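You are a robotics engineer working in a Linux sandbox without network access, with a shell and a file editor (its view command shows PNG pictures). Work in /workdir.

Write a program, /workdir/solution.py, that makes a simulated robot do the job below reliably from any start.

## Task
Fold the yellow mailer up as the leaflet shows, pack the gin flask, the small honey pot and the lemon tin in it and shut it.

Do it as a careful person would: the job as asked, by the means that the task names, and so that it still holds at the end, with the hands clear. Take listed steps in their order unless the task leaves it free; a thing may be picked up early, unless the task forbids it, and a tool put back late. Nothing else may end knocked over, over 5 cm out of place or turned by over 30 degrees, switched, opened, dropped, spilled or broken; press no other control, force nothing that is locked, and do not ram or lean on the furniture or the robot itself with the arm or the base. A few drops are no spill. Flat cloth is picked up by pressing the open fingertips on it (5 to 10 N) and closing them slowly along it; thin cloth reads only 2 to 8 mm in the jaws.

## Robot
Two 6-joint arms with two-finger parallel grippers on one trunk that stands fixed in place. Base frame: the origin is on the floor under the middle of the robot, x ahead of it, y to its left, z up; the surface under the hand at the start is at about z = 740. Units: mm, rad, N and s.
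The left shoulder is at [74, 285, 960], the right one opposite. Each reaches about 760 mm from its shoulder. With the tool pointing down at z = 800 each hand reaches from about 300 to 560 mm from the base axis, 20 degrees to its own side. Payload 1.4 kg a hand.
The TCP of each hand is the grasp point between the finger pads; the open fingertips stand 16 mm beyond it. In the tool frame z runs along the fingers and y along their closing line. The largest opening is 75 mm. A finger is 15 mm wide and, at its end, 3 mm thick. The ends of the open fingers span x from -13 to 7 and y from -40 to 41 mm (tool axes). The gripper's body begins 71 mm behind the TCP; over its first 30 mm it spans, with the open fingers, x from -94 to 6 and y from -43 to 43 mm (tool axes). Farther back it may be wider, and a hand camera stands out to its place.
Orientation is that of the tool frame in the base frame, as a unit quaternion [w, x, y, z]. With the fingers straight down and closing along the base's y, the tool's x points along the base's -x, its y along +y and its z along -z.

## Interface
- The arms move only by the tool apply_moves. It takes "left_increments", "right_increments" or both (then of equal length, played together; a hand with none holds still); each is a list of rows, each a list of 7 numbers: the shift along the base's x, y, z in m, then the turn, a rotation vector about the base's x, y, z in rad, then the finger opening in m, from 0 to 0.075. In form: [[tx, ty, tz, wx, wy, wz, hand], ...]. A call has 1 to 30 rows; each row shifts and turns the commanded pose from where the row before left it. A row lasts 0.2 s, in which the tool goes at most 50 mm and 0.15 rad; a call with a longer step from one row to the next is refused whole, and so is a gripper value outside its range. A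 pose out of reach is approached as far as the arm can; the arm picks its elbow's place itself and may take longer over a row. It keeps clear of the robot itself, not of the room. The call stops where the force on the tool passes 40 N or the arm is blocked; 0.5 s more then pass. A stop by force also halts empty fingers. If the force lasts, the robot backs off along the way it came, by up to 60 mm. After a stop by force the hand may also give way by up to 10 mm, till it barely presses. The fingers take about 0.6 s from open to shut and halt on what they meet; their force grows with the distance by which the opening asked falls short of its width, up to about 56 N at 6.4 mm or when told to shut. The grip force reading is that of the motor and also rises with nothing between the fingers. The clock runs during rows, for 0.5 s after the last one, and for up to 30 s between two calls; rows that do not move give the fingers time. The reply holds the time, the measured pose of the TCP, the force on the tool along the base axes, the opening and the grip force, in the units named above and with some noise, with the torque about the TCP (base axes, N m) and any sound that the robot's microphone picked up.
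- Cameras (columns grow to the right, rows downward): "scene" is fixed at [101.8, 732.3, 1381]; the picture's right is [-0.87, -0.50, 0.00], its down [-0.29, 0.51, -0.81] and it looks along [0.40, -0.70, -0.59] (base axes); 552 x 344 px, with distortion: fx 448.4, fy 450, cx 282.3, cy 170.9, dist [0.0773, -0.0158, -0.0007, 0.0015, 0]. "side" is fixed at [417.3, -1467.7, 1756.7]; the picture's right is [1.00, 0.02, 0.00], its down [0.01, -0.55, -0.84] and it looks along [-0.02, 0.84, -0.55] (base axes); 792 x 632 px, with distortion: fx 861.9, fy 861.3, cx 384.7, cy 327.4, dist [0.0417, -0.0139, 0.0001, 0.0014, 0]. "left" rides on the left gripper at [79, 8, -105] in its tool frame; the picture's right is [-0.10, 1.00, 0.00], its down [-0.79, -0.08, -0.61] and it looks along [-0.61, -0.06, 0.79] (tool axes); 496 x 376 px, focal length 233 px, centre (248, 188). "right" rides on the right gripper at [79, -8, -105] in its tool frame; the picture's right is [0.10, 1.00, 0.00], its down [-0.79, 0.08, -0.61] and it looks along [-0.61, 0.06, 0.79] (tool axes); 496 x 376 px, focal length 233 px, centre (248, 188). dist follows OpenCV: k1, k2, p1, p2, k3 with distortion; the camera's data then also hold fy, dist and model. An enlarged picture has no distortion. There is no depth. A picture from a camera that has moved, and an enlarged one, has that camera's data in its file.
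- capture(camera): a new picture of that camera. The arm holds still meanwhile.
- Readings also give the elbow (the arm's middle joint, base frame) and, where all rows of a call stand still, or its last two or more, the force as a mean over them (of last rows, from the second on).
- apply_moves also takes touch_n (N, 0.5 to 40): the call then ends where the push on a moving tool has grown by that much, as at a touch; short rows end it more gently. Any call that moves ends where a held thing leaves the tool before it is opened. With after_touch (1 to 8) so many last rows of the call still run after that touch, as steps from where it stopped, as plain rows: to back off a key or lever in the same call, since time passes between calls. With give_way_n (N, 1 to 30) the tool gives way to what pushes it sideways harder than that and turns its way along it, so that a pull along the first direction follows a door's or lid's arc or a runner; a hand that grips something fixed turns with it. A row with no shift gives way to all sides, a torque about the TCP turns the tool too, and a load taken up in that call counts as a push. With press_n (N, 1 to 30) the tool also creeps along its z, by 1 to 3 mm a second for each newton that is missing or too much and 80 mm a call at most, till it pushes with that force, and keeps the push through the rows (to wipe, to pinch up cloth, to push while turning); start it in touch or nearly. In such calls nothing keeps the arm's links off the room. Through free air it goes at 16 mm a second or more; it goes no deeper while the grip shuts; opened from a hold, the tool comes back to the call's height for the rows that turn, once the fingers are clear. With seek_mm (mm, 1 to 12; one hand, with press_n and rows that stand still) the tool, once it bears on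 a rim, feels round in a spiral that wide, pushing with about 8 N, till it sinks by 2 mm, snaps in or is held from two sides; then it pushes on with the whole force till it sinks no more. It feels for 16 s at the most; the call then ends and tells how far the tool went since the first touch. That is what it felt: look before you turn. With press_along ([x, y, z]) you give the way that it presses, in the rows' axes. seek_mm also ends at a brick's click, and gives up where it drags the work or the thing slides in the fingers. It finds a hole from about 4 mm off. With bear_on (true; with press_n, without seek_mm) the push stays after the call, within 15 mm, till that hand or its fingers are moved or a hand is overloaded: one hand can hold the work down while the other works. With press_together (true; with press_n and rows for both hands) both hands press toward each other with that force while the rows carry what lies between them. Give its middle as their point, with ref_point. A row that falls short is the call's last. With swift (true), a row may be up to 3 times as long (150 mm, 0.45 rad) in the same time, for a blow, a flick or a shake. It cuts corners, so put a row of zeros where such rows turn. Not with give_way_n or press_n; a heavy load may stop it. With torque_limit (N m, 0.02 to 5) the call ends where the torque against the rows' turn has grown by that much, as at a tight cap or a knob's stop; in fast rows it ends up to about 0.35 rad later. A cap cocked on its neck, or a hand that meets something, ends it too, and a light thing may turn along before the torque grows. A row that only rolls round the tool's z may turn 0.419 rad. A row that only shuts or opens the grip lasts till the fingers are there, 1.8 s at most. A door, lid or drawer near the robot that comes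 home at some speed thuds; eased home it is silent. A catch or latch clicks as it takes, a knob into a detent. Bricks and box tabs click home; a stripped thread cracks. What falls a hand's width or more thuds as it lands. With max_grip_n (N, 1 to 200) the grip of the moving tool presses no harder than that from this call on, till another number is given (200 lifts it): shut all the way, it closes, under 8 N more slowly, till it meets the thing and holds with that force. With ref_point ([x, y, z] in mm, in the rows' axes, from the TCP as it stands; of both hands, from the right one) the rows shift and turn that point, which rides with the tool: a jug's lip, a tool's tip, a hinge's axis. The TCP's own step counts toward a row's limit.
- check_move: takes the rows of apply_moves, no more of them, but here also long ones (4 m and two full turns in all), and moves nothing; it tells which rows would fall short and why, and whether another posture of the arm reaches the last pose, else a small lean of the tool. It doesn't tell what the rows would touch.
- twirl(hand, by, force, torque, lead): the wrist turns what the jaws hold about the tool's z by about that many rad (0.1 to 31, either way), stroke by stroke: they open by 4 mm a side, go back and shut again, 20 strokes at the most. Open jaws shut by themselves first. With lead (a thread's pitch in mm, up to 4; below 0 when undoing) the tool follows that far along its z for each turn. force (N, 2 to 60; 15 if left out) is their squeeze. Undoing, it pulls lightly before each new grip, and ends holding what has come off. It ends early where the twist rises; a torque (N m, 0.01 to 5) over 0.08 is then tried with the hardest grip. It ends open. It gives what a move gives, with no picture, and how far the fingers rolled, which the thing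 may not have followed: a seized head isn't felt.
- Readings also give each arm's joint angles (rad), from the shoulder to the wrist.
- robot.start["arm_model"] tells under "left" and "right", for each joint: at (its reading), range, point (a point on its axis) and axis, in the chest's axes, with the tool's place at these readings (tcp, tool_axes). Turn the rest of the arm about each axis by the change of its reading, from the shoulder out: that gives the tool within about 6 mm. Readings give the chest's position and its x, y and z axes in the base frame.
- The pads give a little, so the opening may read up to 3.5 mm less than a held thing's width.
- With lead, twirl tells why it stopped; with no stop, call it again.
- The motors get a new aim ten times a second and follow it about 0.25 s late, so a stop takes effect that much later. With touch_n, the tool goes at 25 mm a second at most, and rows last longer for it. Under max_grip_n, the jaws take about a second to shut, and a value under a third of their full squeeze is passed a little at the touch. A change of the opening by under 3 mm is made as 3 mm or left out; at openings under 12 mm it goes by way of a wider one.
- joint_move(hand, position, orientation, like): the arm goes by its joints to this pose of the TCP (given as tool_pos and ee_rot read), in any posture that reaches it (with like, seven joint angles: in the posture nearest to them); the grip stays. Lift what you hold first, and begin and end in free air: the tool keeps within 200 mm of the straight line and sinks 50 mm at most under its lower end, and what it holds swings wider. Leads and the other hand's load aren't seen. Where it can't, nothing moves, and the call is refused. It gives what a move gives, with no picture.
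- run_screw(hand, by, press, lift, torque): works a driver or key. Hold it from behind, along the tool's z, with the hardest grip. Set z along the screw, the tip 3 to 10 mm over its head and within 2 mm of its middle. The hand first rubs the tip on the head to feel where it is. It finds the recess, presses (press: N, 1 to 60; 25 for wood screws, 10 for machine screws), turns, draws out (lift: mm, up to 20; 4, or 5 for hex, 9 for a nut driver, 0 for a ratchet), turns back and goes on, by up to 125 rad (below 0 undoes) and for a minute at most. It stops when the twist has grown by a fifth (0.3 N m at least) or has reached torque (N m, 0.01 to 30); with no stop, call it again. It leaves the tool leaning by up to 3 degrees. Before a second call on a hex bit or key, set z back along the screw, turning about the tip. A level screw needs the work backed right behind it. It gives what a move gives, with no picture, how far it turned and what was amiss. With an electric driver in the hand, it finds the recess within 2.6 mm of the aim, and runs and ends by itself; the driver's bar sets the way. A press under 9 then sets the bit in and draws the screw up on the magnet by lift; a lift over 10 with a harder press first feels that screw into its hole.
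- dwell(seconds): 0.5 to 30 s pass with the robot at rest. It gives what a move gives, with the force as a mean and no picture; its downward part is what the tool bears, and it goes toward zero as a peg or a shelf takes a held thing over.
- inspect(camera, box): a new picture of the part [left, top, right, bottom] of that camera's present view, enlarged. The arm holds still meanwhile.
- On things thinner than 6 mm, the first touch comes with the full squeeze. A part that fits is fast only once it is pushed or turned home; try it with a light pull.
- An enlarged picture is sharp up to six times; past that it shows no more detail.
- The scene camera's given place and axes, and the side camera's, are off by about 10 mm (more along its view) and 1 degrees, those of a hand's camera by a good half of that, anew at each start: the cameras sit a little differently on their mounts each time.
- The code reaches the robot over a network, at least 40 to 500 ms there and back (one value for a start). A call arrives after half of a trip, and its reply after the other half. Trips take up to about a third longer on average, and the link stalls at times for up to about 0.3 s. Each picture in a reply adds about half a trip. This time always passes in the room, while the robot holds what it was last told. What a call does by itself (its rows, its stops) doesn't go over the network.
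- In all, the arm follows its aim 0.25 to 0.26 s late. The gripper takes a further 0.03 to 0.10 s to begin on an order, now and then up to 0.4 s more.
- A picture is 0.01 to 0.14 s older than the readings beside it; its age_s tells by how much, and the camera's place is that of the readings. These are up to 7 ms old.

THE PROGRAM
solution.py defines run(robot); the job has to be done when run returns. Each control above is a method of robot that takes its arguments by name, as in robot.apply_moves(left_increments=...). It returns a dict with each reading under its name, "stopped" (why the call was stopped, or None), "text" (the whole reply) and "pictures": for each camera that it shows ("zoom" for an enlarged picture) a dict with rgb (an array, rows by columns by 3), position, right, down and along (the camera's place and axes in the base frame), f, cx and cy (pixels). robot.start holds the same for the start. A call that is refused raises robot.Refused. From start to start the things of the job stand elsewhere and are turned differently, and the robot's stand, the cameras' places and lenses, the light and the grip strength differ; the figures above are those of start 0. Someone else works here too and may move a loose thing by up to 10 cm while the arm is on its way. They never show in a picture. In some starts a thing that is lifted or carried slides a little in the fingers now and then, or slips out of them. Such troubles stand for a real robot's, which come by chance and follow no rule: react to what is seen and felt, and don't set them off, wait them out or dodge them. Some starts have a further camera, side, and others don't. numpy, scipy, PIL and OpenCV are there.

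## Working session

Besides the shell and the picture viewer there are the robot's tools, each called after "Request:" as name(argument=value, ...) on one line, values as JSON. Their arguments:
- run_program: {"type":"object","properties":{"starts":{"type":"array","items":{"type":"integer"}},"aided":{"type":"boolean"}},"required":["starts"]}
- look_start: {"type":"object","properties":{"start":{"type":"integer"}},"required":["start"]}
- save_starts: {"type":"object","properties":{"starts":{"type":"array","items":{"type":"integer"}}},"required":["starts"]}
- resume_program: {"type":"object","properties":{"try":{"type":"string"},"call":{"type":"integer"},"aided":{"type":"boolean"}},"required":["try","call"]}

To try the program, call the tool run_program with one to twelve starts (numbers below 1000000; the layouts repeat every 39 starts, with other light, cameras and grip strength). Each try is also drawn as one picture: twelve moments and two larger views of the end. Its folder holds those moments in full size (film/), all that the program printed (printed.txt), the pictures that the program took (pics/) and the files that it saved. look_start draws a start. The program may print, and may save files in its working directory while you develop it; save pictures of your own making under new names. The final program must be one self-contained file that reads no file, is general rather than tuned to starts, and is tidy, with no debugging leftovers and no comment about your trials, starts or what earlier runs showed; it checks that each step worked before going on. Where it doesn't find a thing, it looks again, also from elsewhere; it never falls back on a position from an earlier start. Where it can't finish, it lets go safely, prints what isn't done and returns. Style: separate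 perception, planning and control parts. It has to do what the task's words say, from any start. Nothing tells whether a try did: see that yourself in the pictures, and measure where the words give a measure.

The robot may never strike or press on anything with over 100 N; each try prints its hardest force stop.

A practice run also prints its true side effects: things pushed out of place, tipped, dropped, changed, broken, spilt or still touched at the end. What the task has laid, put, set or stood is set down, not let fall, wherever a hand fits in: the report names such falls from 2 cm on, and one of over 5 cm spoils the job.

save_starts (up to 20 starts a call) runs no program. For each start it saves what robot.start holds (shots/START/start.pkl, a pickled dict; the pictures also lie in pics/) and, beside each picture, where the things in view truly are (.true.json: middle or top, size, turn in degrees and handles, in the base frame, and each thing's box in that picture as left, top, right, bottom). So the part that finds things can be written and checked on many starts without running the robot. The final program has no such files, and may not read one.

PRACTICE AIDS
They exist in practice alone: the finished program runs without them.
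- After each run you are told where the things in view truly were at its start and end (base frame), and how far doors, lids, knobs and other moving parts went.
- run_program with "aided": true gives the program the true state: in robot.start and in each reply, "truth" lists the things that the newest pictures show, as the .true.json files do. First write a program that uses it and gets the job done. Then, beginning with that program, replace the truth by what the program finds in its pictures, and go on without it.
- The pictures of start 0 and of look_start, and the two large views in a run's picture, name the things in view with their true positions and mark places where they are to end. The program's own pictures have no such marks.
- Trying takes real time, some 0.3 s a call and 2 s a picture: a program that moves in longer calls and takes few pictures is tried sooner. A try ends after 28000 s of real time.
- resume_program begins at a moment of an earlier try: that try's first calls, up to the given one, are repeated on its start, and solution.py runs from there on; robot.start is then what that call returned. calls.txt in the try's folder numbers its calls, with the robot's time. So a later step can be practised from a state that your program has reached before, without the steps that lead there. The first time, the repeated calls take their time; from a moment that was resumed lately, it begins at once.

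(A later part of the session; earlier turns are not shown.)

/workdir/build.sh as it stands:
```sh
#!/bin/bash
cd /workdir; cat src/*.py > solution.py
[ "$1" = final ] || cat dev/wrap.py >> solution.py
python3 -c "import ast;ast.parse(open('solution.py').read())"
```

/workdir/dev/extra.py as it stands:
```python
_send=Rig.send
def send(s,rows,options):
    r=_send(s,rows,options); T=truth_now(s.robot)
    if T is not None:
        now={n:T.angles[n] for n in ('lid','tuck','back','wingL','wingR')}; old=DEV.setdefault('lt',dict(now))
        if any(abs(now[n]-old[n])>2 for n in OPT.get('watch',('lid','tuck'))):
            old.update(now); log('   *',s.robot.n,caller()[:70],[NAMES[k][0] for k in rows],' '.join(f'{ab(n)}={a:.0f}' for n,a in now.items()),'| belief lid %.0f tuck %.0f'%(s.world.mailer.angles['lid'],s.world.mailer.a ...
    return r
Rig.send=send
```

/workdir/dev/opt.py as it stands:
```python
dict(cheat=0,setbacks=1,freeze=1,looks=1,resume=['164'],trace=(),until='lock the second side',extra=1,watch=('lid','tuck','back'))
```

```bash
cd /workdir && cat src/90_job.py && cat dev/wrap.py | head -120
```

```text
# ======================================================================================
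# The job
# ======================================================================================

MOST_STEPS, MOST_SETBACKS, MOST_REPEATS = 70, 10, 14


@dataclass
class Work:
    """A step of the job: the ways to do it, the mailer's best pose for it, and how near to that is near enough."""
    name: str
    ways: list
    pose: tuple
    slack: float = 30.
    makeshifts: object = ()
    things: tuple = ()


def first_ear_ways():
    """Every way to crease an ear, for a blank that lies askew."""
    braces = list(itertools.product((5, 75), (90, 45, 0, 135, -45, 180, -90, -135), (35, 15)))
    for (y, *brace), pitch, flip, wall, side, end in itertools.product(braces, (0, 15, 30), (1, -1), (-1, 1), NAMES, ENDS):
        yield partial(crease_ear, side=side, end=end, flip=flip, wall=wall, pitch=pitch, brace=(*brace, y * wall))


def folding_work(mailer):
    """The next step toward an open tray with both sides locked, or None."""
    angles, locked, square = mailer.angles, mailer.locked, (410, 0, -90)
    if mailer.caught() and not locked:
        return Work('free the side wall', [partial(free_side, side=mailer.caught()[0])], square, 300)
    if locked:
        return Work('lock the second side', [partial(lock_second_side, side=-locked[0])], square) if len(locked) == 1 else None
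    ears = [partial(crease_ear, side=end, end=end, flip=1, wall=wall, pitch=pitch)
            for pitch in (0, 15) for end in ENDS for wall in (-1, 1)
            if angles[f'{WALLS[wall]} ear{ENDS[end]}'] < 72 and abs(angles[WALLS[wall]]) < 12]
    flaps = [partial(crease_flap, side=end, pitch=pitch) for pitch in (0, 15) for end in ENDS
             if sum(angles[name + ENDS[end]] for name in ('outer', 'top', 'inner')) < 10]
    if len(ears) == 8:
        return Work('crease the first ear', ears, square, makeshifts=first_ear_ways())
    if ears or flaps:
        return Work('crease the ears and flaps', ears + flaps, square, 60)
    if angles['front'] < 33:
        return Work('crease the front wall', [partial(crease_front_wall, side=side, strokes=strokes)
                                              for strokes in FRONT_STROKES for side in (LEFT, RIGHT)], square)
    begun = [end for end, mark in ENDS.items() if angles['outer' + mark] > 25]
    choices = itertools.product(FRONT_GRIPS, BACK_STROKES[-1:] if begun else BACK_STROKES, begun or NAMES)
    return Work('lock the first side', [partial(lock_first_side, side=side, strokes=strokes, grip=grip)
                                        for grip, strokes, side in choices], square)


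def packing_work(rig):
    """The next step toward having all things in the tray, or None."""
    world = rig.world
    if 'flask' in world.packed and world.packed['flask'][1] < 15:
        return Work('make room before the flask', [partial(make_room, side=side, pitch=pitch)
                                                   for pitch in (10, 20, 0) for side in NAMES], (395, 0, -45), 300)
    for name in world.unpacked():
        rig.require(name in world.things, f'the {name} was not found')
        side, flask = RIGHT if world.things[name].y < 0 else LEFT, name == 'flask'
        grips = handy_grips(rig, side, name, PACKING_PITCHES[name], world.mailer.pose)
        fetch = not grips and plan_parking(rig, name, Rehearsal(rig).swept())
        if fetch:
            return Work(f'fetch the {name}', [fetch], world.mailer.pose, things=SIZES)
        grips = grips or handy_grips(rig, side, name, PACKING_PITCHES[name]) or grips_of(name, side, PACKING_PITCHES[name])
        ways = [partial(pack_flask, side=side, grip=grip) if flask else partial(pack_round, side=side, name=name, grip=grip)
                for grip in grips]
        return Work(f'pack the {name}', ways, (395, 0, -90 - side * (45 if flask else 30)), 150, things=[name])
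    return None


def shutting_work(mailer):
    """The next step toward a shut lid, or None."""
    angles, square = mailer.angles, (402, 0, -90)
    wings = {end: angles['wing' + mark] for end, mark in ENDS.items()}
    if angles['lid'] >= SHUT:
        return None
    if angles['lid'] > 62:
        return Work('press the lid home', [partial(press_lid, side=side) for side in NAMES], square, 300)
    grips = [dict(side=side, slant=slant, tilt=tilt) for tilt in (14, 7) for slant in (35, 42) for side in NAMES]
    if angles['lid'] > 25:
        return Work('shut the lid again', [partial(shut_lid_again, **grip) for grip in grips], square, 120)
    if min(wings.values()) < 25:
        return Work('crease the wings', [partial(twist_wings)], square)
    if angles['tuck'] < 22:
        return Work('crease the tuck flap', [partial(twist_tuck, side=side) for side in NAMES], square)
    if min(wings.values()) < 72:
        return Work('fold a wing in', [partial(fold_wing, side=end) for end in ENDS if wings[end] < 72], square)
    return Work('shut the lid', [partial(shut_lid, **grip) for grip in grips], square)


def next_work(rig):
    return folding_work(rig.world.mailer) or packing_work(rig) or shutting_work(rig.world.mailer)


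def handles(mailer):
    """The ways to take hold of the mailer and slide it, the plainest first."""
    sides = [(side, end) for end in ENDS for side in (end, -end)]
    sides.sort(key=lambda pair: -pair[0] * pair[1] * sin(-mailer.yaw))
    if mailer.locked:
        slide = slide_by_front if mailer.angles['lid'] > 14 else slide_by_side
        return [partial(slide, side=side, end=end, pitch=pitch)
                for pitch in (46, 35, 20) for side, end in sides if end in mailer.locked]
    ears = [(side, end, wall) for wall in sorted(WALLS, key=lambda wall: mailer.angles[WALLS[wall]] > 12)
            for side, end in sides if mailer.angles[f'{WALLS[wall]} ear{ENDS[end]}'] > 72]
    return [partial(slide_by_ear, side=side, end=end, flip=flip, wall=wall * flip, pitch=pitch)
            for flip in (1, -1) for pitch in (10, 30, -10) for side, end, wall in ears]


def signature(way):
    return way.func, *(value for value in way.keywords.values() if isinstance(value, (int, str)))


def first_feasible(rig, ways, **setting):
    """The first way that passes its rehearsal; ways that were tried again and again come last."""
    ways = sorted(filter(None, ways), key=lambda way: rig.tries[signature(way)] // 2)
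    return next((way for way in ways if Rehearsal(rig, **setting).passes(way)), None)


def hopeless(rig, pose):
    """Whether the work in hand has again and again proved out of reach with the mailer about there."""
    return sum(pose_gap(pose, failed) < 25 for failed in rig.dead_ends) > 2


def plan_slide(rig, target):
    """A slide that takes the mailer to the target, or at least a good part of the way."""
    paths = list(itertools.islice(slides(rig.world, target), 4))
    cuts = [poses[:int(np.ceil(share * len(poses)))] for share in (1, 0.7, 0.45, 0.25) for poses in paths]
    return first_feasible(rig, (partial(handle, poses=poses) for poses in cuts for handle in handles(rig.world.mailer)
                                if pose_gap(rig.world.mailer.pose, poses[-1]) > 6))


def plan_move(rig, work, gain=-np.inf, count=60, caution=2, spacing=1.):
    """A slide to one of the best poses at which the work can be done, if that is better by the gain."""
    world, wanted, cut_off = rig.world, vec(*work.pose), 0
    for target in itertools.islice(poses_near(world, wanted, spacing), count * bool(handles(world.mailer))):
        if cut_off > 2 or pose_gap(world.mailer.pose, wanted) < pose_gap(target, wanted) + gain:
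            break
        if not hopeless(rig, target) and first_feasible(rig, work.ways, pose=target, things=work.things, caution=caution):
            slide = plan_slide(rig, target)
            if slide:
                return slide
            cut_off += 1
    return None


def plan_work(rig, work):
    """The work itself if it can be done where the mailer lies, or else a slide to where it can.

    If there is neither, the things that it concerns are to be looked for afresh.
    """
    here = first_feasible(rig, work.ways, things=work.things)
    if here and not hopeless(rig, rig.world.mailer.pose):
        return plan_move(rig, work, work.slack) or here
    searches = (120, 2, 1), (200, 1, 0.5), (600, 0, 0.5)
    moves = (plan_move(rig, work, -np.inf, *search) for search in searches)
    skill = next(filter(None, moves), None) or here or first_feasible(rig, work.makeshifts)
    if skill:
        return skill
    for name in work.things:
        rig.world.things.pop(name, None)
    raise Infeasible(f'no way was found to {work.name}')


def handy_grips(rig, side, name, pitches, pose=None):
    """The grips with which a hand can take a thing where it is; given the mailer's pose, with room to spare."""
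    return [grip for grip in grips_of(name, side, pitches)
            if Rehearsal(rig, pose, SIZES).passes(partial(pick, side=side, name=name, yaw=grip[0], pitch=grip[1]))]


def plan_parking(rig, name, swept):
    """A way to set a thing down clear of the swept spheres, where it is easy to take again."""
    world, thing = rig.world, rig.world.things[name]
    for side in sorted(NAMES, key=lambda side: side * thing.y):
        grips = handy_grips(rig, side, name, (10, 0, 25, 40, 50, -10, -20, -35))
        for spot in itertools.islice(parking_places(world, thing, swept, vec(410, 0)), 40 * bool(grips)):
            for grip, heading in itertools.product(grips[:3], side * vec(15, 50, -20)):
                flask = name == 'flask'
                target = Thing(name, *spot[:2], heading - grip[0] * flask)
                way = partial(park, side=side, name=name, grip=grip, target=target, yaw=grip[0] if flask else heading)
                handy = grasp_of(target, way.keywords['yaw'], 5).after(rig.hands[side].goal)
                if ARMS[side].solve(handy.place, handy.turn)[1] > 0.15 and Rehearsal(rig, things=SIZES).passes(way):
                    return way
    return None


def plan(rig, work):
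    """The next skill to run: first of all, whatever stands in the way of the work is set aside."""
    skill = plan_work(rig, work)
    subjects = work.things if skill in work.ways else ()
    rehearsal = Rehearsal(rig, things=subjects)
    rehearsal.passes(skill)
    swept = rehearsal.swept()
    blocking = [name for name, thing in rig.world.things.items() if name not in subjects and room_for(thing, swept) < 8]
    return next(filter(None, (plan_parking(rig, name, swept) for name in blocking)), skill)


def let_go(rig):
    """Put back what is held; open both hands where they are, without pushing, and draw them back."""
    for side, hand in rig.hands.items():
        with contextlib.suppress(Setback):
            hand.rebase(hand.goal.width)
            rig.move({side: Goal()})
            if hand.load and hand.holds():
                put_back(rig, side)
            elif hand.load:
                rig.world.slipped[hand.load.thing.name] = rig.world.mailer.local(hand.tip(hand.load.foot))[:2]
    for side, hand in rig.hands.items():
        with contextlib.suppress(Setback):
            hand.load = None
            rig.move({side: Goal(width=min(OPEN, hand.width + 14))}, hold=3, max_grip_n=200)
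            if hand.goal.place[2] < TABLE + 240:
                rig.move({side: hand.goal.back(50)}, step=12)


def left_undone(world):
    """In words, what is still to do."""
    mailer = world.mailer
    parts = ['folding the mailer up'] * (not mailer or len(mailer.locked) < 2)
    parts += [f'packing the {name}' for name in world.unpacked()]
    return parts + ['shutting the lid'] * bool(parts or shutting_work(mailer))


def run(robot):
    rig, setbacks, surveyed, repeats = Rig(robot), 0, False, collections.Counter()
    for _ in range(MOST_STEPS):
        doing, skill = 'look round', None
        try:
            (take_stock if surveyed else survey)(rig)
            surveyed, work = True, next_work(rig)
            if work is None or setbacks >= MOST_SETBACKS:
                break
            doing = work.name
            repeats[doing] += 1
            if repeats[doing] > MOST_REPEATS:
                break
            skill = plan(rig, work)
            rig.tries[signature(skill)] += skill in work.ways
            skill(rig)
            rig.caution = 0
            if skill in work.ways:
                rig.dead_ends.clear()
        except Setback as setback:
            print(f'Setback while trying to {doing}: {setback}.')
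            setbacks += 1
            rig.caution += isinstance(setback, Infeasible)
            if skill and skill not in work.ways:
                rig.tries[signature(skill)] += 1
            elif skill and isinstance(setback, Infeasible):
                rig.dead_ends.append(rig.world.mailer.pose)
            let_go(rig)
            if setbacks > MOST_SETBACKS:
                break
    undone = left_undone(rig.world)
    print('Not done: ' + ', '.join(undone) + '.' if undone else 'The mailer is folded, packed and shut.')


# ---- development wrapper (not part of the final program) ----
import pickle, time, traceback, os, sys
np.set_printoptions(precision=1, suppress=True, linewidth=220)
exec(open('/workdir/dev/hooks.py').read())
```

```bash
cd /workdir && cat src/80_lid.py && sed -n 1,90p src/76_walls.py
```

```text
# ======================================================================================
# Skills: creasing the wings and the tuck flap, and shutting the lid
# ======================================================================================

def pinch_wing(stance):
    def aim():
        return on_wing(stance.angle('wing'), stance.angle('lid'), max(12, stance.angle('wing')), width=40)

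    stance.approach(lambda: aim().back(50), {'wing': 5})
    stance.move(aim(), step=12)
    stance.pinch(0.8, 5.5, 'a wing')
    stance.expect({'wing': max(12, stance.angle('wing'))})


def right_lid(rig, stances):
    """Swing a lid that leans back forward by its wings, so far that it springs back upright."""
    swing = between([[stances[0].angle('lid')], [22], [2]], (6, 3))
    together(rig, {stance: [on_wing(stance.angle('wing'), lid) for lid, in swing] for stance in stances}, step=8)
    stances[0].expect({'lid': 0})


def twist_wings(rig):
    """Crease both wings at once, so that the twists cancel and the tray stays put."""
    stances = Stance(rig, RIGHT), Stance(rig, LEFT)
    for stance in stances:
        pinch_wing(stance)
    if stances[0].angle('lid') < -5:
        with contextlib.suppress(Infeasible):
            right_lid(rig, stances)
    together(rig, {stance: [on_wing(fold, stance.angle('lid')) for fold, in between([[stance.angle('wing')], [88], [55]], (6, 3))]
                   for stance in stances}, step=8)
    for stance in stances:
        stance.release(26, 45)
        stance.expect({'wing': 43})


def fold_wing(rig, side):
    """Squeeze a creased wing against the lid, so far that it springs back to stand just past square."""
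    worker, holder = Stance(rig, side), Stance(rig, -side)
    pinch_side(holder)
    holder.move(Goal(force=-5 * Z))

    def aim():
        return round_wing(worker.angle('wing') - 13, worker.angle('lid'), 12)

    worker.approach(lambda: aim().moved(38 * X), {'wing': 5}, 2, exact=False)
    worker.move(aim(), free=True)
    rig.settle(side)
    start, lid = worker.angle('wing'), worker.angle('lid')
    worker.move(*[round_wing(fold, lid, np.interp(fold, (125, 165), (14, CARD / 2)),
                             force=-np.interp(fold, (45, 90, 135, 165), (0, 2.5, 2.5, 1)) * X)
                  for fold in np.linspace(start, 165, 9)], step=8)
    worker.pinch(2.8, 14, 'the folded wing')
    worker.move(*[round_wing(fold, lid, 6, force=NO_FORCE) for fold in (160, 140, 120, 100)],
                round_wing(80, lid, 8).moved(40 * X), step=10)
    worker.expect({'wing': 92})
    holder.release(30, 45)


def twist_tuck(rig, side):
    """Crease the tuck flap, while the other hand steadies the lid by a wing."""
    worker, holder = Stance(rig, side), Stance(rig, -side)
    pinch_wing(holder)

    def aim():
        return on_tuck(worker.angle('tuck'), worker.angle('lid'), max(10, worker.angle('tuck')), width=50)

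    worker.approach(lambda: aim().moved((0, -8, 35)), shift=2)
    worker.move(aim(), step=12)
    worker.pinch(0.8, 5.5, 'the tuck flap')
    keys = (45, -3), (70, -8), (96, -14), (78, -7), (60, 0)
    together(rig, {worker: [on_tuck(*key) for key in keys], holder: [on_wing(holder.angle('wing'), lid) for _, lid in keys]}, step=8)
    worker.release(50, 45)
    worker.expect({'tuck': 44, 'lid': 0})
    holder.release(26, 45)


def pinch_wing_square(stance):
    """Set a wing square: farther out it lands on the side wall, farther in the tuck flap lands on it."""
    def aim():
        return on_wing(92.5, stance.angle('lid'), at=(104, 160), slant=76 - stance.angle('lid'), width=36)

    stance.approach(lambda: aim().back(55), shift=1.2)
    stance.move(aim(), step=12)
    stance.pinch(0.8, 5.5, 'a wing')


def plant_behind(holder):
    """Plant the shut fingers on the counter behind the back wall, so that the tray cannot slide away."""
    def aim(x, y, z, **rest):
        return Goal((x, y, z), leaning(2, 48), 0, at=6 * X, **rest)

    holder.approach(lambda: aim(45, 72, 45))
    holder.move(aim(20, 66, 12), aim(20, 58, 8), aim(20, 58, -1), Goal(force=-8 * Z), step=8)


def grip_tuck(worker, slant, tilt, midway):
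    """Fold the tuck flap past square and hold it so against the lid; midway is done when it stands nearly square.

    Creased any further, it would not spring against the front wall, and it is that which keeps the lid shut.
    Tells how hard the flap pushes back.
    """
    def aim():
        return round_tuck(min(90, worker.angle('tuck')) - 18, worker.angle('lid'), 16, slant, 0)

    def way(fold):
        return unit(about(X, lid) @ vec(0, np.interp(fold, (40, 75, 96), (-0.4, 0, 0.3)), -1))

    def steps(*folds):
        return [(round_tuck(fold, lid, np.interp(fold, (90, 120), (12, 5)), slant, np.interp(fold, (70, 120), (0, tilt))), way(fold))
                for fold in np.linspace(*folds)]

    worker.approach(lambda: aim().back(35), {'tuck': 5, 'lid': 4}, 2, exact=False)
    worker.move(aim(), free=True)
    worker.rig.settle(worker.side)
    start, lid = min(worker.angle('tuck'), 80), worker.angle('lid')
    force = worker.follow(steps(start, 88, int((88 - start) / 13) + 2), most=10, within=3.5)
    worker.expect({'tuck': 80})
    midway()
    force = 0.75 * worker.follow(steps(96, 114, 3), force, most=10)
    force = worker.follow([(hold_tuck(lid, slant, tilt), way(120))], force, most=10, within=5)
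    worker.expect({'tuck': 120})
    return force


def lower_lid(worker, slant, tilt, spring):
    """Swing the lid down in stages, until the held tuck flap is behind the front wall."""
    start, push = worker.angle('lid'), 1.5
    stages = [start] + [lid for lid in (12, 22, 34, 46, 56, 66) if lid > start + 5] + [75]
    for begin, end in zip(stages, stages[1:]):
        goals = [hold_tuck(lid, slant, np.interp(lid, (start, start + 20), (tilt, 26)),
                           force=about(X, lid) @ vec(0, -push, -np.interp(lid - start, (20, 55), (0.85 * spring, 0))))
                 for lid in np.linspace(begin, end, 4)[1:]]
        worker.move(*goals, step=6, hold=1)
        worker.expect({'lid': end})
        if worker.lag()[2] < -16:
            worker.move(*[hold_tuck(lid, slant, 26, force=NO_FORCE) for lid in np.linspace(end, start, 8)[1:]], step=8)
            raise Setback('a wing caught on a side wall')
        push = np.clip(push + 0.5 * worker.shortfall(goals[-1], about(X, end) @ -Y), 0, 5)


def feel_lid(stance, *retreat):
    """Tell by how far short the pressing fingers stand whether the lid is home, and take them off it."""
    lid = min(90, 90 + stance.lag()[2])
    stance.move(*retreat, step=10)
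    stance.expect({'lid': lid, 'tuck': 180 - lid})
    stance.rig.require(lid > SHUT, 'the lid does not go home')


def tuck_in(worker, slant):
    """Keep the lid down with the rear finger while the front one lets the tuck flap go, and press the lid home."""
    stages = (((76, 42, 35, 3), (77, 52, 44, 3.5), (78, 62, 56, 3.5)),
              ((82, 70, 60, 4), (86, 78, 60, 4)),
              ((90, 84, 60, 6), (92, 86, 60, 10)))
    for keys in stages:
        worker.move(*[behind_lid(lid, 184, CARD / 2, slant, tilt, width, force=-weight * Z) for lid, tilt, width, weight in keys],
                    step=5, hold=2)
    feel_lid(worker, behind_lid(90, 184, CARD / 2, slant, 86, 60, force=NO_FORCE), behind_lid(90, 184, 50, slant, 86, 60))


def shut_lid(rig, side, slant, tilt):
    """Set the wings square, take the lid with the tuck flap folded in, and lower it home."""
    worker, holder = Stance(rig, side), Stance(rig, -side)
    pinch_wing_square(worker)
    worker.release(20, 55)
    pinch_wing_square(holder)
    spring = grip_tuck(worker, slant, tilt, partial(holder.release, 20, 55))
    rest(rig, -side)
    lower_lid(worker, slant, tilt, spring)
    tuck_in(worker, slant)


def shut_lid_again(rig, side, slant, tilt):
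    """Take a lid that sprang back half way, and lower it home."""
    worker, holder = Stance(rig, side), Stance(rig, -side)
    plant_behind(holder)
    lower_lid(worker, slant, tilt, 0.5 * grip_tuck(worker, slant, tilt, lambda: None))
    tuck_in(worker, slant)
    holder.move(Goal(force=NO_FORCE), holder.now.back(50).moved(12 * Y))


def press_lid(rig, side):
    """Press home a lid that stands ajar with its tuck flap inside."""
    presser = Stance(rig, side)
    presser.approach(lambda: on_lid(min(90, presser.angle('lid')), 35), {'lid': 5}, 2)
    presser.move(*[on_lid(lid, weight=weight) for lid, weight in ((78, 3), (85, 5), (90, 7), (92, 12))], step=5, hold=3)
    feel_lid(presser, on_lid(90), on_lid(90, 50))

# ======================================================================================
# Skills: standing the walls and locking the sides
# ======================================================================================

FRONT_STROKES = ([(-20, 46), (-14, 94)], [(-8, 46), (-4, 94)], [(-14, 28), (-6, 61), (-4, 94)], [(-24, 28), (-16, 61), (-12, 94)])
BACK_STROKES = ([(44, 26), (48, 60), (52, 90)], [(45, 43), (52, 90)])
FRONT_GRIPS = (55, 25), (55, 42), (28, 42)
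SPLAY = 9
LID_SWEEP = 294  # with the mailer this far from the room's wall, the rising lid passes the window sill
EASING = (10, 0), (10, 11), (7.5, 13), (7.5, 16), (6, 15)  # grip and weight; a tight grip clamps the inner wall to the ears


def swing_wall(stance, wall, to, weight, splay=0.):
    """Turn a wall about its crease by the ear that the hand holds; splay turns the ear outward meanwhile."""
    start, rise = stance.now, stance.angle(WALLS[wall])
    hinge = vec(90, 54 * wall, 0), vec(0, cos(rise), wall * sin(rise))
    shares = np.linspace(0, 1, int(abs(to - rise) / 6) + 2)[1:]
    stance.move(*[start.swung(*hinge, splay * min(2 * share, 1)).swung(hinge[0], wall * X, share * (to - rise), force=-weight * Z)
                  for share in shares], step=10)
    stance.expect({WALLS[wall]: to, WALLS[wall] + ' ear': 90 - splay})


def relay(stance, wall, strokes, **last_grip):
    """Raise a wall by its ears in strokes (the hand's pitch and the wall's angle at the end), the hands taking turns.

    The given stance makes the last grip; its stroke is left to the caller.
    """
    strokes = [(pitch, to) for pitch, to in strokes[:-1] if to > stance.angle(WALLS[wall]) + 8] + strokes[-1:]
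    turns, before = (stance, Stance(stance.rig, -stance.side)), None
    for left, (pitch, to) in zip(range(len(strokes) - 1, -1, -1), strokes):
        swing = to - stance.angle(WALLS[wall])
        pinch_ear(turns[left % 2], wall, pitch - wall * swing, 1 if before else 3, **({} if left else last_grip))
        if before:
            before.release(28, 48)
        if left:
            before = turns[left % 2]
            swing_wall(before, wall, to, 4)
            before.look({WALLS[wall]: 1}, shift=(3, 8))


def crease_front_wall(rig, side, strokes):
    """Fold the front wall right up and let it spring back half way."""
    stance = Stance(rig, side)
    relay(stance, -1, strokes)
    swing_wall(stance, -1, 94, 5)
    swing_wall(stance, -1, 58, 0)
    stance.release(28, 55)
    stance.expect({'front': SPRUNG})


def stand_walls(worker, holder, strokes, grip):
    """Stand both walls up. The holder ends holding a back ear, and the front wall's ear wedged beside it.

    Pressed down too hard, the back wall leans in, and the side wall's top would land on it.
    """
    rig = worker.rig
    headroom = rig.world.counter[1] - rig.world.mailer.x - LID_SWEEP
    rig.require(headroom > rig.GAP + rig.SPARE / 2 or holder.angle('back') > 12, 'the lid would catch under the sill', Infeasible)
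    relay(holder, 1, strokes, along=17.5, up=24.5)
    start, rise = holder.now, holder.angle('back')
    for weight in (11, 7, 9):
        worker.approach(lambda: on_front_wall(worker.angle('front'), *grip, 30).back(32), {'front': 5, 'back': 0.5})
        worker.move(on_front_wall(worker.angle('front'), *grip), step=12)
        worker.pinch(0.8, 5.5, 'the front wall')
        worker.move(*[on_front_wall(angle, *grip) for angle in np.linspace(worker.angle('front'), 89, 7)[1:]], step=8)
        worker.expect({'front': 90})
        swing_wall(holder, 1, 89, weight - 2, SPLAY)
        holder.move(Goal(force=-weight * Z))
        holder.expect({'back': 88})
        worker.release(40, 40)
        worker.look({'front': 12})
        if rig.confirm(worker.angle('front') > 80 and worker.angle('back') < 90.9):
            return
        worker.move(worker.now.back(30))
        holder.move(replace(start, width=0, force=NO_FORCE), step=6)
        holder.expect({'back': rise, 'back ear': 90, 'front': 48})
    raise Setback('the walls did not stand upright')


def crease_side(worker):
    """Stand the outer wall up and bend its top over, from under the inner wall; let it spring back."""
    def step(outer, top, inner, radius, roll):
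        place, direction = on_inner_wall(outer, top, inner, radius)
        return outer_tip_at(place, roll, 44), direction

    worker.approach(lambda: outer_tip_at((232, 0, 34), 42, 44), shift=1.5, exact=False)
    worker.move(outer_tip_at((226, 0, 5), 42, 44), free=True)
    worker.rig.settle(worker.side)
    worker.move(outer_tip_at((208, 0, 5), 42, 44), step(0, 14, 0, 42, 42)[0], step=6)
```

```bash
cd /workdir && echo "dict(cheat=0,setbacks=6,freeze=0,looks=1,resume=['164'],trace=(),until='x')" > dev/opt.py && ./build.sh && sed -n 1,200p dev/hooks.py | head -150; sed -n '555,565p;705,715p' runs/164_start230/calls.txt | cut -c1-160
```

```text
exec(open('/workdir/dev/truth.py').read())
LOG=[None]; DATA={'views':[],'moves':[],'fits':[]}; DEV={'tf':None}
OPT=eval(open('/workdir/dev/opt.py').read())
def log(*a):
    if LOG[0] is None: LOG[0]=open('log.txt','w')
    print_(*a,file=LOG[0],flush=True)
import builtins; print_=builtins.print
def print(*a): log('PRINT',*a)
class Spy:
    def __init__(s,r): s.r=r; s.start=r.start; s.Refused=r.Refused; s.last=r.start; s.n=0; s.truth={}; s.fresh={}; s.note(r.start)
    def note(s,r): s.fresh={t['name']:t for t in r.get('truth',[])}; s.truth.update(s.fresh)
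    def __getattr__(s,k):
        def f(**kw):
            s.n+=1; r=getattr(s.r,k)(**kw); s.last=r; s.note(r)
            if r.get('stopped') or 'short by' in r['text']: log(s.n,'STOP',(r['stopped'] or '')[8:75],[l[l.rfind('('):] for l in r['text'].split('\n') if 'short by' in l][:1],caller()); DATA['moves'].append((r['text'],r['left_joint angles'],r['right_joint angles'],r['left_width'],r['right_width']))
            for l in r['text'].split('\n'):
                if l.startswith('heard'): log(s.n,l)
            return r
        return f
def caller():
    return '<'.join(f'{f.name}:{f.lineno}' for f in traceback.extract_stack()[::-1] if f.name in globals() and f.name not in('caller','run','view','look','log','together','play','_run') and f.name[0]!='<')[:70]
def ab(n): return {'front ear':'fe','back ear':'be','outer':'o','top':'t','inner':'i','wing':'w'}.get(n[:-1],n[:-1])+n[-1]
def truth_now(spy):
    T=spy.truth
    if 'yellow mailer' not in T or DEV['tf'] is None: return None
    M=true_mailer(T); F=spy.fresh; num=0j
    for n,t in F.items():
        if n in SHORT and PANELS[SHORT[n]][0]=='base': num+=complex(t['pivot'][0]-M.x,t['pivot'][1]-M.y)*complex(*PANELS[SHORT[n]][1][:2]).conjugate()
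    if abs(num): M.yaw+=0.5*wrap(np.degrees(np.angle(num))-M.yaw)
    p=DEV['tf'](M.centre); return M.at(p[0],p[1],M.yaw+DEV['dy'])
def compare(rig,tol=5):
    T=truth_now(rig.robot); M=rig.world.mailer
    if T is None: return ''
    fresh={SHORT[n] for n in rig.robot.fresh if n in SHORT}
    return 'err%s '%np.r_[T.local(M.centre)[:2],wrap(M.yaw-T.yaw)]+' '.join(f'{ab(n)}={M.angles[n]:.0f}/{T.angles[n]:.0f}' for n in CREASES if n in fresh and abs(M.angles[n]-T.angles[n])>tol)
def state(rig,names=None):
    T=truth_now(rig.robot)
    if T is None: T=rig.world.mailer
    return ' '.join(f'{ab(n)}={a:.0f}' for n,a in T.angles.items() if (abs(a)>2.5 if names is None else ab(n) in names))
def cheat(rig):
    T=truth_now(rig.robot)
    if T is not None and OPT.get('cheat'):
        rig.world.mailer.angles.update({SHORT[n]:t['now'] for n,t in rig.robot.fresh.items() if n in SHORT})
        if OPT['cheat']>1: rig.world.mailer=rig.world.mailer.at(*T.pose)
_view=Rig.view
def view(s,side,picture=None):
    picture=picture or s.robot.capture(camera=NAMES[side])['pictures'][NAMES[side]]
    v=_view(s,side,picture); T=truth_now(s.robot); M=s.world.mailer
    pic={k:(cv2.imencode('.png',a)[1] if k=='rgb' else a) for k,a in picture.items()}
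    DATA['views'].append(dict(side=side,pic=pic,width=v.width,slack=s.hands[side].slack.copy(),other=v.obstacles,T=T and (*T.pose,T.angles),M=M and (*M.pose,dict(M.angles)),
        things={n:(t.x,t.y,t.yaw,t.floor) for n,t in s.world.things.items()},tt={n:(*DEV['tf'](s.robot.truth[t]['centre']),s.robot.truth[t]['yaw']+90+DEV['dy'],s.robot.truth[t].get('tilt')) for n,t in TN.items() if T and t in s.robot.truth},
        cal=s.hands[side].calibration.value.copy(),n=s.robot.n,who=caller())); return v
Rig.view=view
_Fit=Fit.__init__
def fit_init(s,*a,**k): _Fit(s,*a,**k); DEV['fit']=s
Fit.__init__=fit_init
_look=Rig.look
def look(s,side,unsure,shift=3.,free=False):
    before=s.world.mailer; tip=s.hands[side].tip()
    try: _look(s,side,unsure,shift,free)
    finally:
        f=DEV['fit']; log(f"  {s.robot.n} v{len(DATA['views'])-1} look {caller().split('<')[0].split(':')[0][:10]} {NAMES[side][0]} q{f.quality:.2f}/{f.expected} d{np.r_[before.local(f.mailer.centre)[:2],wrap(f.mailer.yaw-before.yaw)]} tip{(s.hands[side].tip()-tip)@before.turn}",compare(s)) if OPT.get('looks',1) or f.quality<.6 else 0; cheat(s)
Rig.look=look
_play=Rig.play
def play(s,plans,goals,hold,free,options):
    _play(s,plans,goals,hold,free,options); st=[f for f in traceback.extract_stack()[::-1] if f.name in globals() and f.name not in('play','together')]
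    DATA.setdefault('cmd',[]).extend((s.robot.n,k,free,h.command.copy(),h.joints.copy(),h.push,s.robot.last[h.name+'_wrist_torque'],h.goal.force,h.goal.place-h.tip(),st[0].name) for k,h in s.hands.items() if k in plans)
    if any(f.name==OPT.get('stop') for f in st): raise Enough
    if (st[0].name in OPT.get('trace',()) or st[0].name=='follow' and st[1].name in OPT.get('trace',())) and not free:
        M=s.world.mailer; T=truth_now(s.robot) or M; old=DEV.setdefault('ang',{}); ch={n:a for n,a in T.angles.items() if abs(a-old.get(n,0))>=OPT.get('fine',1.5)}; old.update(ch)
        box=np.r_[M.local(T.centre)[:2],wrap(T.yaw-M.yaw)]; mv=norm(box-old.get('box',0))>2
        if mv: old['box']=box
        I=lambda v:','.join('%.0f'%a for a in v)
        log('  .',s.robot.n,st[0].name[:8],*[f"{NAMES[k][0]} {I(M.local(s.hands[k].tip()))} lag {I((s.hands[k].goal.place-s.hands[k].tip())@M.turn)} w{s.hands[k].width:.1f}" for k in plans],'box '+I(box) if mv else '',*[f'{ab(n)}={a:.{int("fine" in OPT)}f}' for n,a in ch.items()])
        for m in 'RL' if OPT.get('tab') else '':
            r=np.radians(np.cumsum([T.angles[k+m] for k in('outer','top','inner')]))
            if r[2]>4.4 and {'R':1,'L':-1}[m] not in M.locked: log('      tab x%.2f z%.2f'%(93.3+np.dot([58,6.9,58.8],np.cos(r)),np.dot([58,6.9,58.8],np.sin(r))),'grip',*[s.robot.last.get(NAMES[k]+'_gripper_force') for k in plans])
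Rig.play=play
_calibrate=calibrate
def calibrate(m,views):
    m=_calibrate(m,views); spy=DEV['spy']
    if m and 'yellow mailer' in spy.truth:
        T=true_mailer(spy.truth,True); DEV['frame']=(m.centre,T.centre,m.yaw-T.yaw); frame()
    return m
def frame():
    a,b,dy=DEV['frame']; DEV['dy']=dy; DEV['tf']=lambda p:a+about(Z,dy)@(vec(*p)-b)
def describe(k): return k.func.__name__+' '+' '.join(f'{a[0]}={np.round(b[-1]) if a=="poses" else np.round([b.x,b.y]) if a=="target" else np.round(b) if isinstance(b,(tuple,float)) else b}' for a,b in k.keywords.items())
def save(rig):
    w=rig.world; d=dict(mailer=(*w.mailer.pose,w.mailer.angles,w.mailer.locked),things=[vars(t) for t in w.things.values()],fixtures=[vars(b) for b in w.fixtures],counter=w.counter,done=w.packed,frame=DEV.get('frame'),truth=rig.robot.truth,
        hands={s:({k:v for k,v in vars(h).items() if k not in('arm','calibration','goal')},vars(h.goal),(h.calibration.value,h.calibration.information)) for s,h in rig.hands.items()},base=DEV.get('base',0))
    pickle.dump(d,open(f's{rig.robot.n}.pkl','wb')); DATA['world']=d
def restore(rig,f):
    d=pickle.load(open(f,'rb')); rig.world=World(Mailer(*d['mailer']),{t['name']:Thing(**t) for t in d['things']},[Block(**b) for b in d['fixtures']],d['counter'],d['done'])
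    if len(d['mailer'])==4: rig.world.mailer.locked=tuple(e for e,m in ENDS.items() if d['mailer'][3]['top'+m]+d['mailer'][3]['inner'+m]>160)
    for s,(a,g,c) in d['hands'].items(): h=rig.hands[s]; vars(h).update(a); h.goal=Goal(**g); h.calibration.value,h.calibration.information=c
    rig.robot.truth={**d['truth'],**rig.robot.truth}
    if d['frame']: DEV['frame']=d['frame']; frame()
class Enough(BaseException): pass
_plan=plan
def plan(rig,work):
    save(rig); t=time.process_time()
    if work.name==OPT.get('until') or DEV.get('setbacks',0)>=OPT.get('setbacks',99): raise Enough
    k=_plan(rig,work); log(f'{rig.robot.n} DO',describe(k),'%.1fs'%(time.process_time()-t)); return k
_survey=survey
def survey(rig):
    if rig.robot.start['clock']>5:
        import glob
        def off(f):
            try: d=pickle.load(open(f,'rb'))
            except Exception: return 9
            return sum(norm(d['hands'][k][0]['joints']-rig.hands[k].joints) for k in NAMES)
        f=min([f for r in OPT['resume'] for f in glob.glob(f'/workdir/runs/{r}*/s*.pkl')],key=off); log('RESUME',f,'%.4f'%off(f))
        restore(rig,f); rig.robot.n=int(f.split('/s')[-1][:-4])
    else:
        _survey(rig); w=rig.world; log(rig.robot.n,'SURVEY',w.mailer.pose,vec(*w.counter),[(b.centre-b.turn@b.half)[:2] for b in w.fixtures[2:]],things(rig))
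def things(rig):
    T=rig.robot.truth
    return ' '.join(f"{n}:{t.foot[:2].round()}"+(f"e{norm((t.foot-DEV['tf'](T[TN[n]]['centre']))[:2]):.0f}" if DEV['tf'] and TN[n] in T else '') for n,t in rig.world.things.items())
def inbox(rig):
    T=truth_now(rig.robot); U=rig.robot.truth
    return ' '.join(f"{n}{T.local(DEV['tf'](U[TN[n]]['centre'])).round()}"+(f"y{wrap(U[TN[n]]['yaw']+90+DEV['dy']-T.yaw):.0f}" if n=='flask' else '')+('' if TN[n] in rig.robot.fresh else '?') for n in rig.world.packed) if T else ''
_take_stock=take_stock
def take_stock(rig):
    _take_stock(rig); f=DEV['fit']; log(f" {rig.robot.n} v{len(DATA['views'])-1} STOCK q{f.quality:.2f}",rig.world.mailer.pose.round(),compare(rig),'|',state(rig,None if len(rig.world.mailer.locked)<2 else ('lid','tuck','wR','wL')),inbox(rig)); cheat(rig)
_let_go=let_go
def let_go(rig):
    DEV['setbacks']=DEV.get('setbacks',0)+1; log('   at',[f'{f.name}:{f.lineno}' for f in traceback.extract_tb(sys.exc_info()[2])][1:5],state(rig))
    if DEV['setbacks']>=OPT.get('setbacks',99) and OPT.get('freeze'): raise Enough
    _let_go(rig)
if OPT.get("extra"): exec(open("/workdir/dev/extra.py").read())
_run=run
def run(robot):
    t=time.process_time(); spy=DEV['spy']=Spy(robot)
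    try: _run(spy)
    except Enough: pass
    except Exception: log(traceback.format_exc()[-1500:])
    log('END calls',spy.n,'cpu %.0f'%(time.process_time()-t),'clock',spy.last.get('clock')); pickle.dump(DATA,open('data.pkl','wb'))
555 1300.5 s capture
556 1302.6 s apply_moves
557 1303.8 s apply_moves
558 1310.5 s apply_moves
559 1313.8 s apply_moves
560 1317.5 s apply_moves
561 1317.7 s capture
562 1318.1 s capture
563 1325.1 s apply_moves
564 1325.3 s capture
565 1326.5 s apply_moves
705 1636.5 s apply_moves
706 1637.6 s apply_moves
707 1644.4 s apply_moves
708 1647.2 s apply_moves
709 1650.7 s apply_moves
710 1650.9 s capture
711 1651.3 s capture
712 1659.0 s apply_moves
713 1664.8 s apply_moves
714 1665.0 s capture
715 1666.1 s apply_moves
```

Request:
resume_program(try="164_start230", call=562, aided=true)

```text
start 230: the program ran to its end; ended at 1658 s after 139 calls; force stops 0; side effects: none; picture: runs/166_start230/film.png
truly, at the start (base frame, mm): yellow mailer middle [234.0, -167.0, 742.0], turned -88.0 degrees; gin flask middle [378.0, 203.0, 751.0], turned -49.0 degrees; yellow mailer inside top [238.0, -167.0, 743.0], turned -88.0 degrees; small honey pot middle [451.0, -296.0, 757.0], turned 111.0 degrees; lemon tin middle [462.0, -382.0, 749.0], turned -125.0 degrees; yellow mailer right inner wall middle [241.0, -353.0, 742.0], turned to -0.0 degrees (shut 90.0, open 0.0); yellow mailer left back ear middle [312.0, -50.0, 742.0], turned to 0.0 degrees (shut 90.0, open 0.0); yellow mailer left outer wall middle [230.0, -44.0, 742.0], turned to -0.0 degrees (shut 90.0, open 0.0); yellow mailer left wall top middle [229.0, -12.0, 742.0], turned to -0.0 degrees (shut 90.0, open 0.0); yellow mailer right wall top middle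 [240.0, -321.0, 742.0], turned to -0.0 degrees (shut 90.0, open 0.0); yellow mailer left inner wall middle [228.0, 20.0, 742.0], turned to -0.0 degrees (shut 90.0, open 0.0); yellow mailer right outer wall middle [239.0, -289.0, 742.0], turned to -0.0 degrees (shut 90.0, open 0.0); yellow mailer right back ear middle [320.0, -277.0, 742.0], turned to -0.0 degrees (shut 90.0, open 0.0); yellow mailer left lid wing middle [396.0, -58.0, 742.0], turned to 0.0 degrees (shut 90.0, open 0.0); yellow mailer left front ear middle [149.0, -56.0, 741.0], turned to 0.0 degrees (shut 90.0, open 0.0); yellow mailer back wall middle [318.0, -164.0, 742.0], turned to 0.0 degrees (shut 90.0, open 0.0)
truly, at the end (base frame, mm): yellow mailer middle [411.0, -20.0, 741.0], turned -89.0 degrees; gin flask middle [434.0, -3.0, 754.0], turned -179.0 degrees; yellow mailer inside top [415.0, -20.0, 743.0], turned -89.0 degrees; small honey pot middle [387.0, 16.0, 759.0], turned 98.0 degrees; lemon tin middle [400.0, -69.0, 752.0], turned -140.0 degrees; yellow mailer left wall top middle [409.0, 70.0, 800.0], turned to 82.2 degrees (shut 90.0, open 0.0); yellow mailer right wall top middle [412.0, -110.0, 800.0], turned to 81.3 degrees (shut 90.0, open 0.0); yellow mailer left front ear middle [379.0, 70.0, 769.0], turned to 89.5 degrees (shut 90.0, open 0.0); yellow mailer left lid wing middle [410.0, 61.0, 776.0], turned to 93.8 degrees (shut 90.0, open 0.0); yellow mailer left outer wall middle [409.0, 74.0, 771.0], turned to 89.6 degrees (shut 90.0, open 0.0); yellow mailer right front ear middle [381.0, -110.0, 769.0], turned to 89.5 degrees (shut 90.0, open 0.0); yellow mailer left inner wall middle [410.0, 67.0, 772.0], turned to 97.0 degrees (shut 90.0, open 0.0); yellow mailer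 right lid wing middle [412.0, -101.0, 776.0], turned to 91.0 degrees (shut 90.0, open 0.0); yellow mailer right outer wall middle [412.0, -113.0, 771.0], turned to 89.6 degrees (shut 90.0, open 0.0); yellow mailer right inner wall middle [412.0, -106.0, 772.0], turned to 97.9 degrees (shut 90.0, open 0.0); yellow mailer left back ear middle [439.0, 71.0, 769.0], turned to 89.5 degrees (shut 90.0, open 0.0)
truly, parts that move: yellow mailer right inner wall turns from 90 (shut) to 0 (open) degrees: -0 at the start, -0 to 107.5 on the way, 97.9 at the end; yellow mailer left back ear turns from 90 (shut) to 0 (open) degrees: 0 at the start, 0 to 93.6 on the way, 89.5 at the end; yellow mailer left outer wall turns from 90 (shut) to 0 (open) degrees: -0 at the start, -0 to 90.5 on the way, 89.6 at the end; yellow mailer left wall top turns from 90 (shut) to 0 (open) degrees: -0 at the start, -0 to 99 on the way, 82.2 at the end; yellow mailer right wall top turns from 90 (shut) to 0 (open) degrees: -0 at the start, -0 to 99 on the way, 81.3 at the end; yellow mailer left inner wall turns from 90 (shut) to 0 (open) degrees: -0 at the start, -0 to 111.1 on the way, 97 at the end; yellow mailer right outer wall turns from 90 (shut) to 0 (open) degrees: -0 at the start, -0 to 90.6 on the way, 89.6 at the end; yellow mailer right back ear turns from 90 (shut) to 0 (open) degrees: -0 at the start, -0 to 96.3 on the way, 89.5 at the end
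```

Request:
resume_program(try="164_start230", call=711, aided=true)

```text
start 230: the program ran to its end; ended at 2159 s after 180 calls; force stops 0; side effects: none; picture: runs/167_start230/film.png
truly, at the start (base frame, mm): yellow mailer middle [234.0, -167.0, 742.0], turned -88.0 degrees; gin flask middle [378.0, 203.0, 751.0], turned -49.0 degrees; yellow mailer inside top [238.0, -167.0, 743.0], turned -88.0 degrees; small honey pot middle [451.0, -296.0, 757.0], turned 111.0 degrees; lemon tin middle [462.0, -382.0, 749.0], turned -125.0 degrees; yellow mailer right inner wall middle [241.0, -353.0, 742.0], turned to -0.0 degrees (shut 90.0, open 0.0); yellow mailer left back ear middle [312.0, -50.0, 742.0], turned to 0.0 degrees (shut 90.0, open 0.0); yellow mailer left outer wall middle [230.0, -44.0, 742.0], turned to -0.0 degrees (shut 90.0, open 0.0); yellow mailer left wall top middle [229.0, -12.0, 742.0], turned to -0.0 degrees (shut 90.0, open 0.0); yellow mailer right wall top middle [240.0, -321.0, 742.0], turned to -0.0 degrees (shut 90.0, open 0.0); yellow mailer left inner wall middle [228.0, 20.0, 742.0], turned to -0.0 degrees (shut 90.0, open 0.0); yellow mailer right outer wall middle [239.0, -289.0, 742.0], turned to -0.0 degrees (shut 90.0, open 0.0); yellow mailer right back ear middle [320.0, -277.0, 742.0], turned to -0.0 degrees (shut 90.0, open 0.0); yellow mailer left lid wing middle [396.0, -58.0, 742.0], turned to 0.0 degrees (shut 90.0, open 0.0); yellow mailer left front ear middle [149.0, -56.0, 741.0], turned to 0.0 degrees (shut 90.0, open 0.0); yellow mailer back wall middle [318.0, -164.0, 742.0], turned to 0.0 degrees (shut 90.0, open 0.0)
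truly, at the end (base frame, mm): yellow mailer middle [392.0, -76.0, 741.0], turned -100.0 degrees; gin flask middle [417.0, -64.0, 754.0], turned 172.0 degrees; yellow mailer inside top [396.0, -77.0, 743.0], turned -100.0 degrees; small honey pot middle [372.0, -38.0, 759.0], turned 88.0 degrees; lemon tin middle [374.0, -123.0, 752.0], turned -149.0 degrees; yellow mailer right lid wing middle [422.0, -164.0, 856.0], turned to 91.3 degrees (shut 90.0, open 0.0); yellow mailer left lid wing middle [449.0, -3.0, 856.0], turned to 91.2 degrees (shut 90.0, open 0.0); yellow mailer right wall top middle [377.0, -165.0, 800.0], turned to 83.0 degrees (shut 90.0, open 0.0); yellow mailer left wall top middle [407.0, 13.0, 800.0], turned to 82.3 degrees (shut 90.0, open 0.0); yellow mailer tuck flap middle [457.0, -87.0, 926.0], turned to 31.4 degrees (shut 90.0, open 0.0); yellow mailer right front ear middle [347.0, -160.0, 769.0], turned to 89.5 degrees (shut 90.0, open 0.0); yellow mailer right outer wall middle [377.0, -168.0, 771.0], turned to 89.6 degrees (shut 90.0, open 0.0); yellow mailer left front ear middle [377.0, 18.0, 769.0], turned to 89.7 degrees (shut 90.0, open 0.0); yellow mailer right inner wall middle [378.0, -161.0, 772.0], turned to 96.2 degrees (shut 90.0, open 0.0); yellow mailer left outer wall middle [408.0, 16.0, 771.0], turned to 89.6 degrees (shut 90.0, open 0.0); yellow mailer left inner wall middle [407.0, 9.0, 772.0], turned to 96.9 degrees (shut 90.0, open 0.0)
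truly, parts that move: yellow mailer right inner wall turns from 90 (shut) to 0 (open) degrees: -0 at the start, -0 to 99.4 on the way, 96.2 at the end; yellow mailer left back ear turns from 90 (shut) to 0 (open) degrees: 0 at the start, 0 to 0 on the way, 0 at the end; yellow mailer left outer wall turns from 90 (shut) to 0 (open) degrees: -0 at the start, -0 to 90.3 on the way, 89.6 at the end; yellow mailer left wall top turns from 90 (shut) to 0 (open) degrees: -0 at the start, -0 to 82.4 on the way, 82.3 at the end; yellow mailer right wall top turns from 90 (shut) to 0 (open) degrees: -0 at the start, -0 to 83 on the way, 83 at the end; yellow mailer left inner wall turns from 90 (shut) to 0 (open) degrees: -0 at the start, -0 to 98.4 on the way, 96.9 at the end; yellow mailer right outer wall turns from 90 (shut) to 0 (open) degrees: -0 at the start, -0 to 90.3 on the way, 89.6 at the end; yellow mailer right back ear turns from 90 (shut) to 0 (open) degrees: -0 at the start, -0 to 89.8 on the way, 89.5 at the end
```

```bash
cd /workdir; grep -v ' look ' runs/166_start230/log.txt | cut -c1-220; echo; grep -v ' look ' runs/167_start230/log.txt | cut -c1-220
```

```text
RESUME /workdir/runs/164_start230/s562.pkl 0.0000
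562 DO twist_wings  0.2s
 583 v3 STOCK q0.97 [402. -18. -89.] err[ 0.8 -1.   0. ] wL=47/40 | lid=0 tuck=-1 wR=41 wL=40 flask[-17.  25.  12.]y-0 pot[-35. -23.  18.] tin[49. -9. 10.]
583 DO twist_tuck s=1 0.1s
 603 v7 STOCK q0.91 [403. -15. -89.] err[2.2 0.3 0. ]  | lid=1 tuck=44 wR=41 wL=40 flask[-17.  24.  12.]y-0 pot[-35. -23.  18.] tin[49. -9. 10.]
603 DO fold_wing s=1 0.1s
 625 v11 STOCK q0.95 [404. -13. -89.] err[ 0.9 -0.2 -0.1] wR=92/101 wL=46/40 | lid=-1 tuck=33 wR=101 wL=40 flask[-17.  24.  12.]y0 pot[-36. -24.  18.] tin[ 48. -11.  10.]
625 DO fold_wing s=-1 0.1s
 646 v15 STOCK q0.95 [403. -14. -88.] err[ 1.2 -0.6  0.2] wR=92/101 wL=92/101 | lid=-2 tuck=33 wR=101 wL=101 flask[-16.  23.  12.]y0 pot[-35. -23.  18.] tin[ 49. -11.  10.]
646 DO shut_lid s=1 s=35 t=14 0.2s
693 STOP in row 3 (right hand): the held thing left the tool; the commanded  [] tuck_in:2625<shut_lid:2639
 701 v20 STOCK q0.97 [404. -13. -88.] err[ 1.2 -1.3 -0.2]  | lid=91 tuck=88 wR=91 wL=94 flask[-17.  23.  12.]y0 pot[-36. -23.  18.] tin[ 49. -12.  10.]
PRINT The mailer is folded, packed and shut.
END calls 701 cpu 5 clock None

RESUME /workdir/runs/164_start230/s711.pkl 0.0020
711 DO shut_lid s=1 s=42 t=14 0.2s
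PRINT Setback while trying to shut the lid: the right hand cannot reach.
   at ['shut_lid:2636', 'grip_tuck:2582', 'approach:1839', 'stand_off:1850'] front=90 back=90 lid=-12 tuck=31 feR=90 beR=90 oR=90 tR=83 iR=96 wR=91 feL=90 beL=90 oL=90 tL=82 iL=97 wL=93
 738 v3 STOCK q0.97 [381.  25. -91.] err[-0.4 -0.3 -0. ]  | lid=-11 tuck=31 wR=91 wL=93 flask[-16.  22.  12.]y1 pot[-33. -26.  18.] tin[ 49. -11.  10.]
738 DO shut_lid s=1 s=42 t=14 0.3s
PRINT Setback while trying to shut the lid: the right hand cannot reach.
   at ['shut_lid:2636', 'grip_tuck:2582', 'approach:1839', 'stand_off:1850'] front=90 back=90 lid=-11 tuck=31 feR=90 beR=90 oR=90 tR=83 iR=96 wR=91 feL=90 beL=90 oL=90 tL=82 iL=97 wL=94
 766 v7 STOCK q0.97 [381.  25. -91.] err[-1.  -0.3  0.3]  | lid=-11 tuck=31 wR=91 wL=93 flask[-16.  22.  12.]y2 pot[-34. -27.  18.] tin[ 50. -11.  10.]
766 DO shut_lid s=1 s=42 t=7 0.3s
PRINT Setback while trying to shut the lid: the right hand cannot reach.
   at ['shut_lid:2636', 'grip_tuck:2582', 'approach:1839', 'stand_off:1850'] front=90 back=90 lid=-11 tuck=31 feR=90 beR=90 oR=90 tR=83 iR=96 wR=91 feL=90 beL=90 oL=90 tL=82 iL=97 wL=94
 791 v11 STOCK q0.96 [381.  24. -92.] err[-0.3 -0.4  0.1]  | lid=-11 tuck=31 wR=91 wL=94 flask[-15.  22.  12.]y2 pot[-33. -26.  18.] tin[ 50. -10.  10.]
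791 DO slide_by_side s=-1 e=-1 p=46 p=[ 382.  -75. -100.] 12.7s
 809 v15 STOCK q0.95 [385. -67. -99.] err[-0.4 -1.1  0.1]  | lid=-11 tuck=31 wR=91 wL=94 flask[-16.  22.  12.]y2 pot[-34. -26.  18.] tin[ 50. -11.  10.]
809 DO shut_lid s=1 s=35 t=14 3.4s
PRINT Setback while trying to shut the lid: the right hand has no room.
   at ['shut_lid:2636', 'grip_tuck:2582', 'approach:1839', 'stand_off:1850'] front=90 back=90 lid=-11 tuck=31 feR=90 beR=90 oR=90 tR=83 iR=96 wR=91 feL=90 beL=90 oL=90 tL=82 iL=97 wL=92
 837 v19 STOCK q0.96 [386. -67. -99.] err[-0.5 -0.7 -0.1]  | lid=-11 tuck=31 wR=91 wL=92 flask[-15.  23.  12.]y2 pot[-34. -26.  18.] tin[ 50. -11.  10.]
837 DO shut_lid s=1 s=35 t=7 3.3s
PRINT Setback while trying to shut the lid: the right hand has no room.
   at ['shut_lid:2636', 'grip_tuck:2582', 'approach:1839', 'stand_off:1850'] front=90 back=90 lid=-11 tuck=31 feR=90 beR=90 oR=90 tR=83 iR=96 wR=92 feL=90 beL=90 oL=90 tL=82 iL=97 wL=91
 864 v23 STOCK q0.96 [386. -67. -99.] err[-0.7 -0.5  0.1]  | lid=-11 tuck=31 wR=92 wL=91 flask[-16.  23.  12.]y2 pot[-34. -25.  18.] tin[ 49. -10.  10.]
864 DO shut_lid s=1 s=42 t=7 3.3s
PRINT Setback while trying to shut the lid: the right hand has no room.
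   at ['shut_lid:2636', 'grip_tuck:2582', 'approach:1839', 'stand_off:1850'] front=90 back=90 lid=-11 tuck=31 feR=90 beR=90 oR=90 tR=83 iR=96 wR=91 feL=90 beL=90 oL=90 tL=82 iL=97 wL=91
 891 v27 STOCK q0.96 [387. -67. -98.] err[-0.6 -0.   0.3]  | lid=-11 tuck=31 wR=91 wL=91 flask[-16.  23.  12.]y2 pot[-34. -26.  18.] tin[ 49. -10.  10.]
END calls 891 cpu 30 clock None
```

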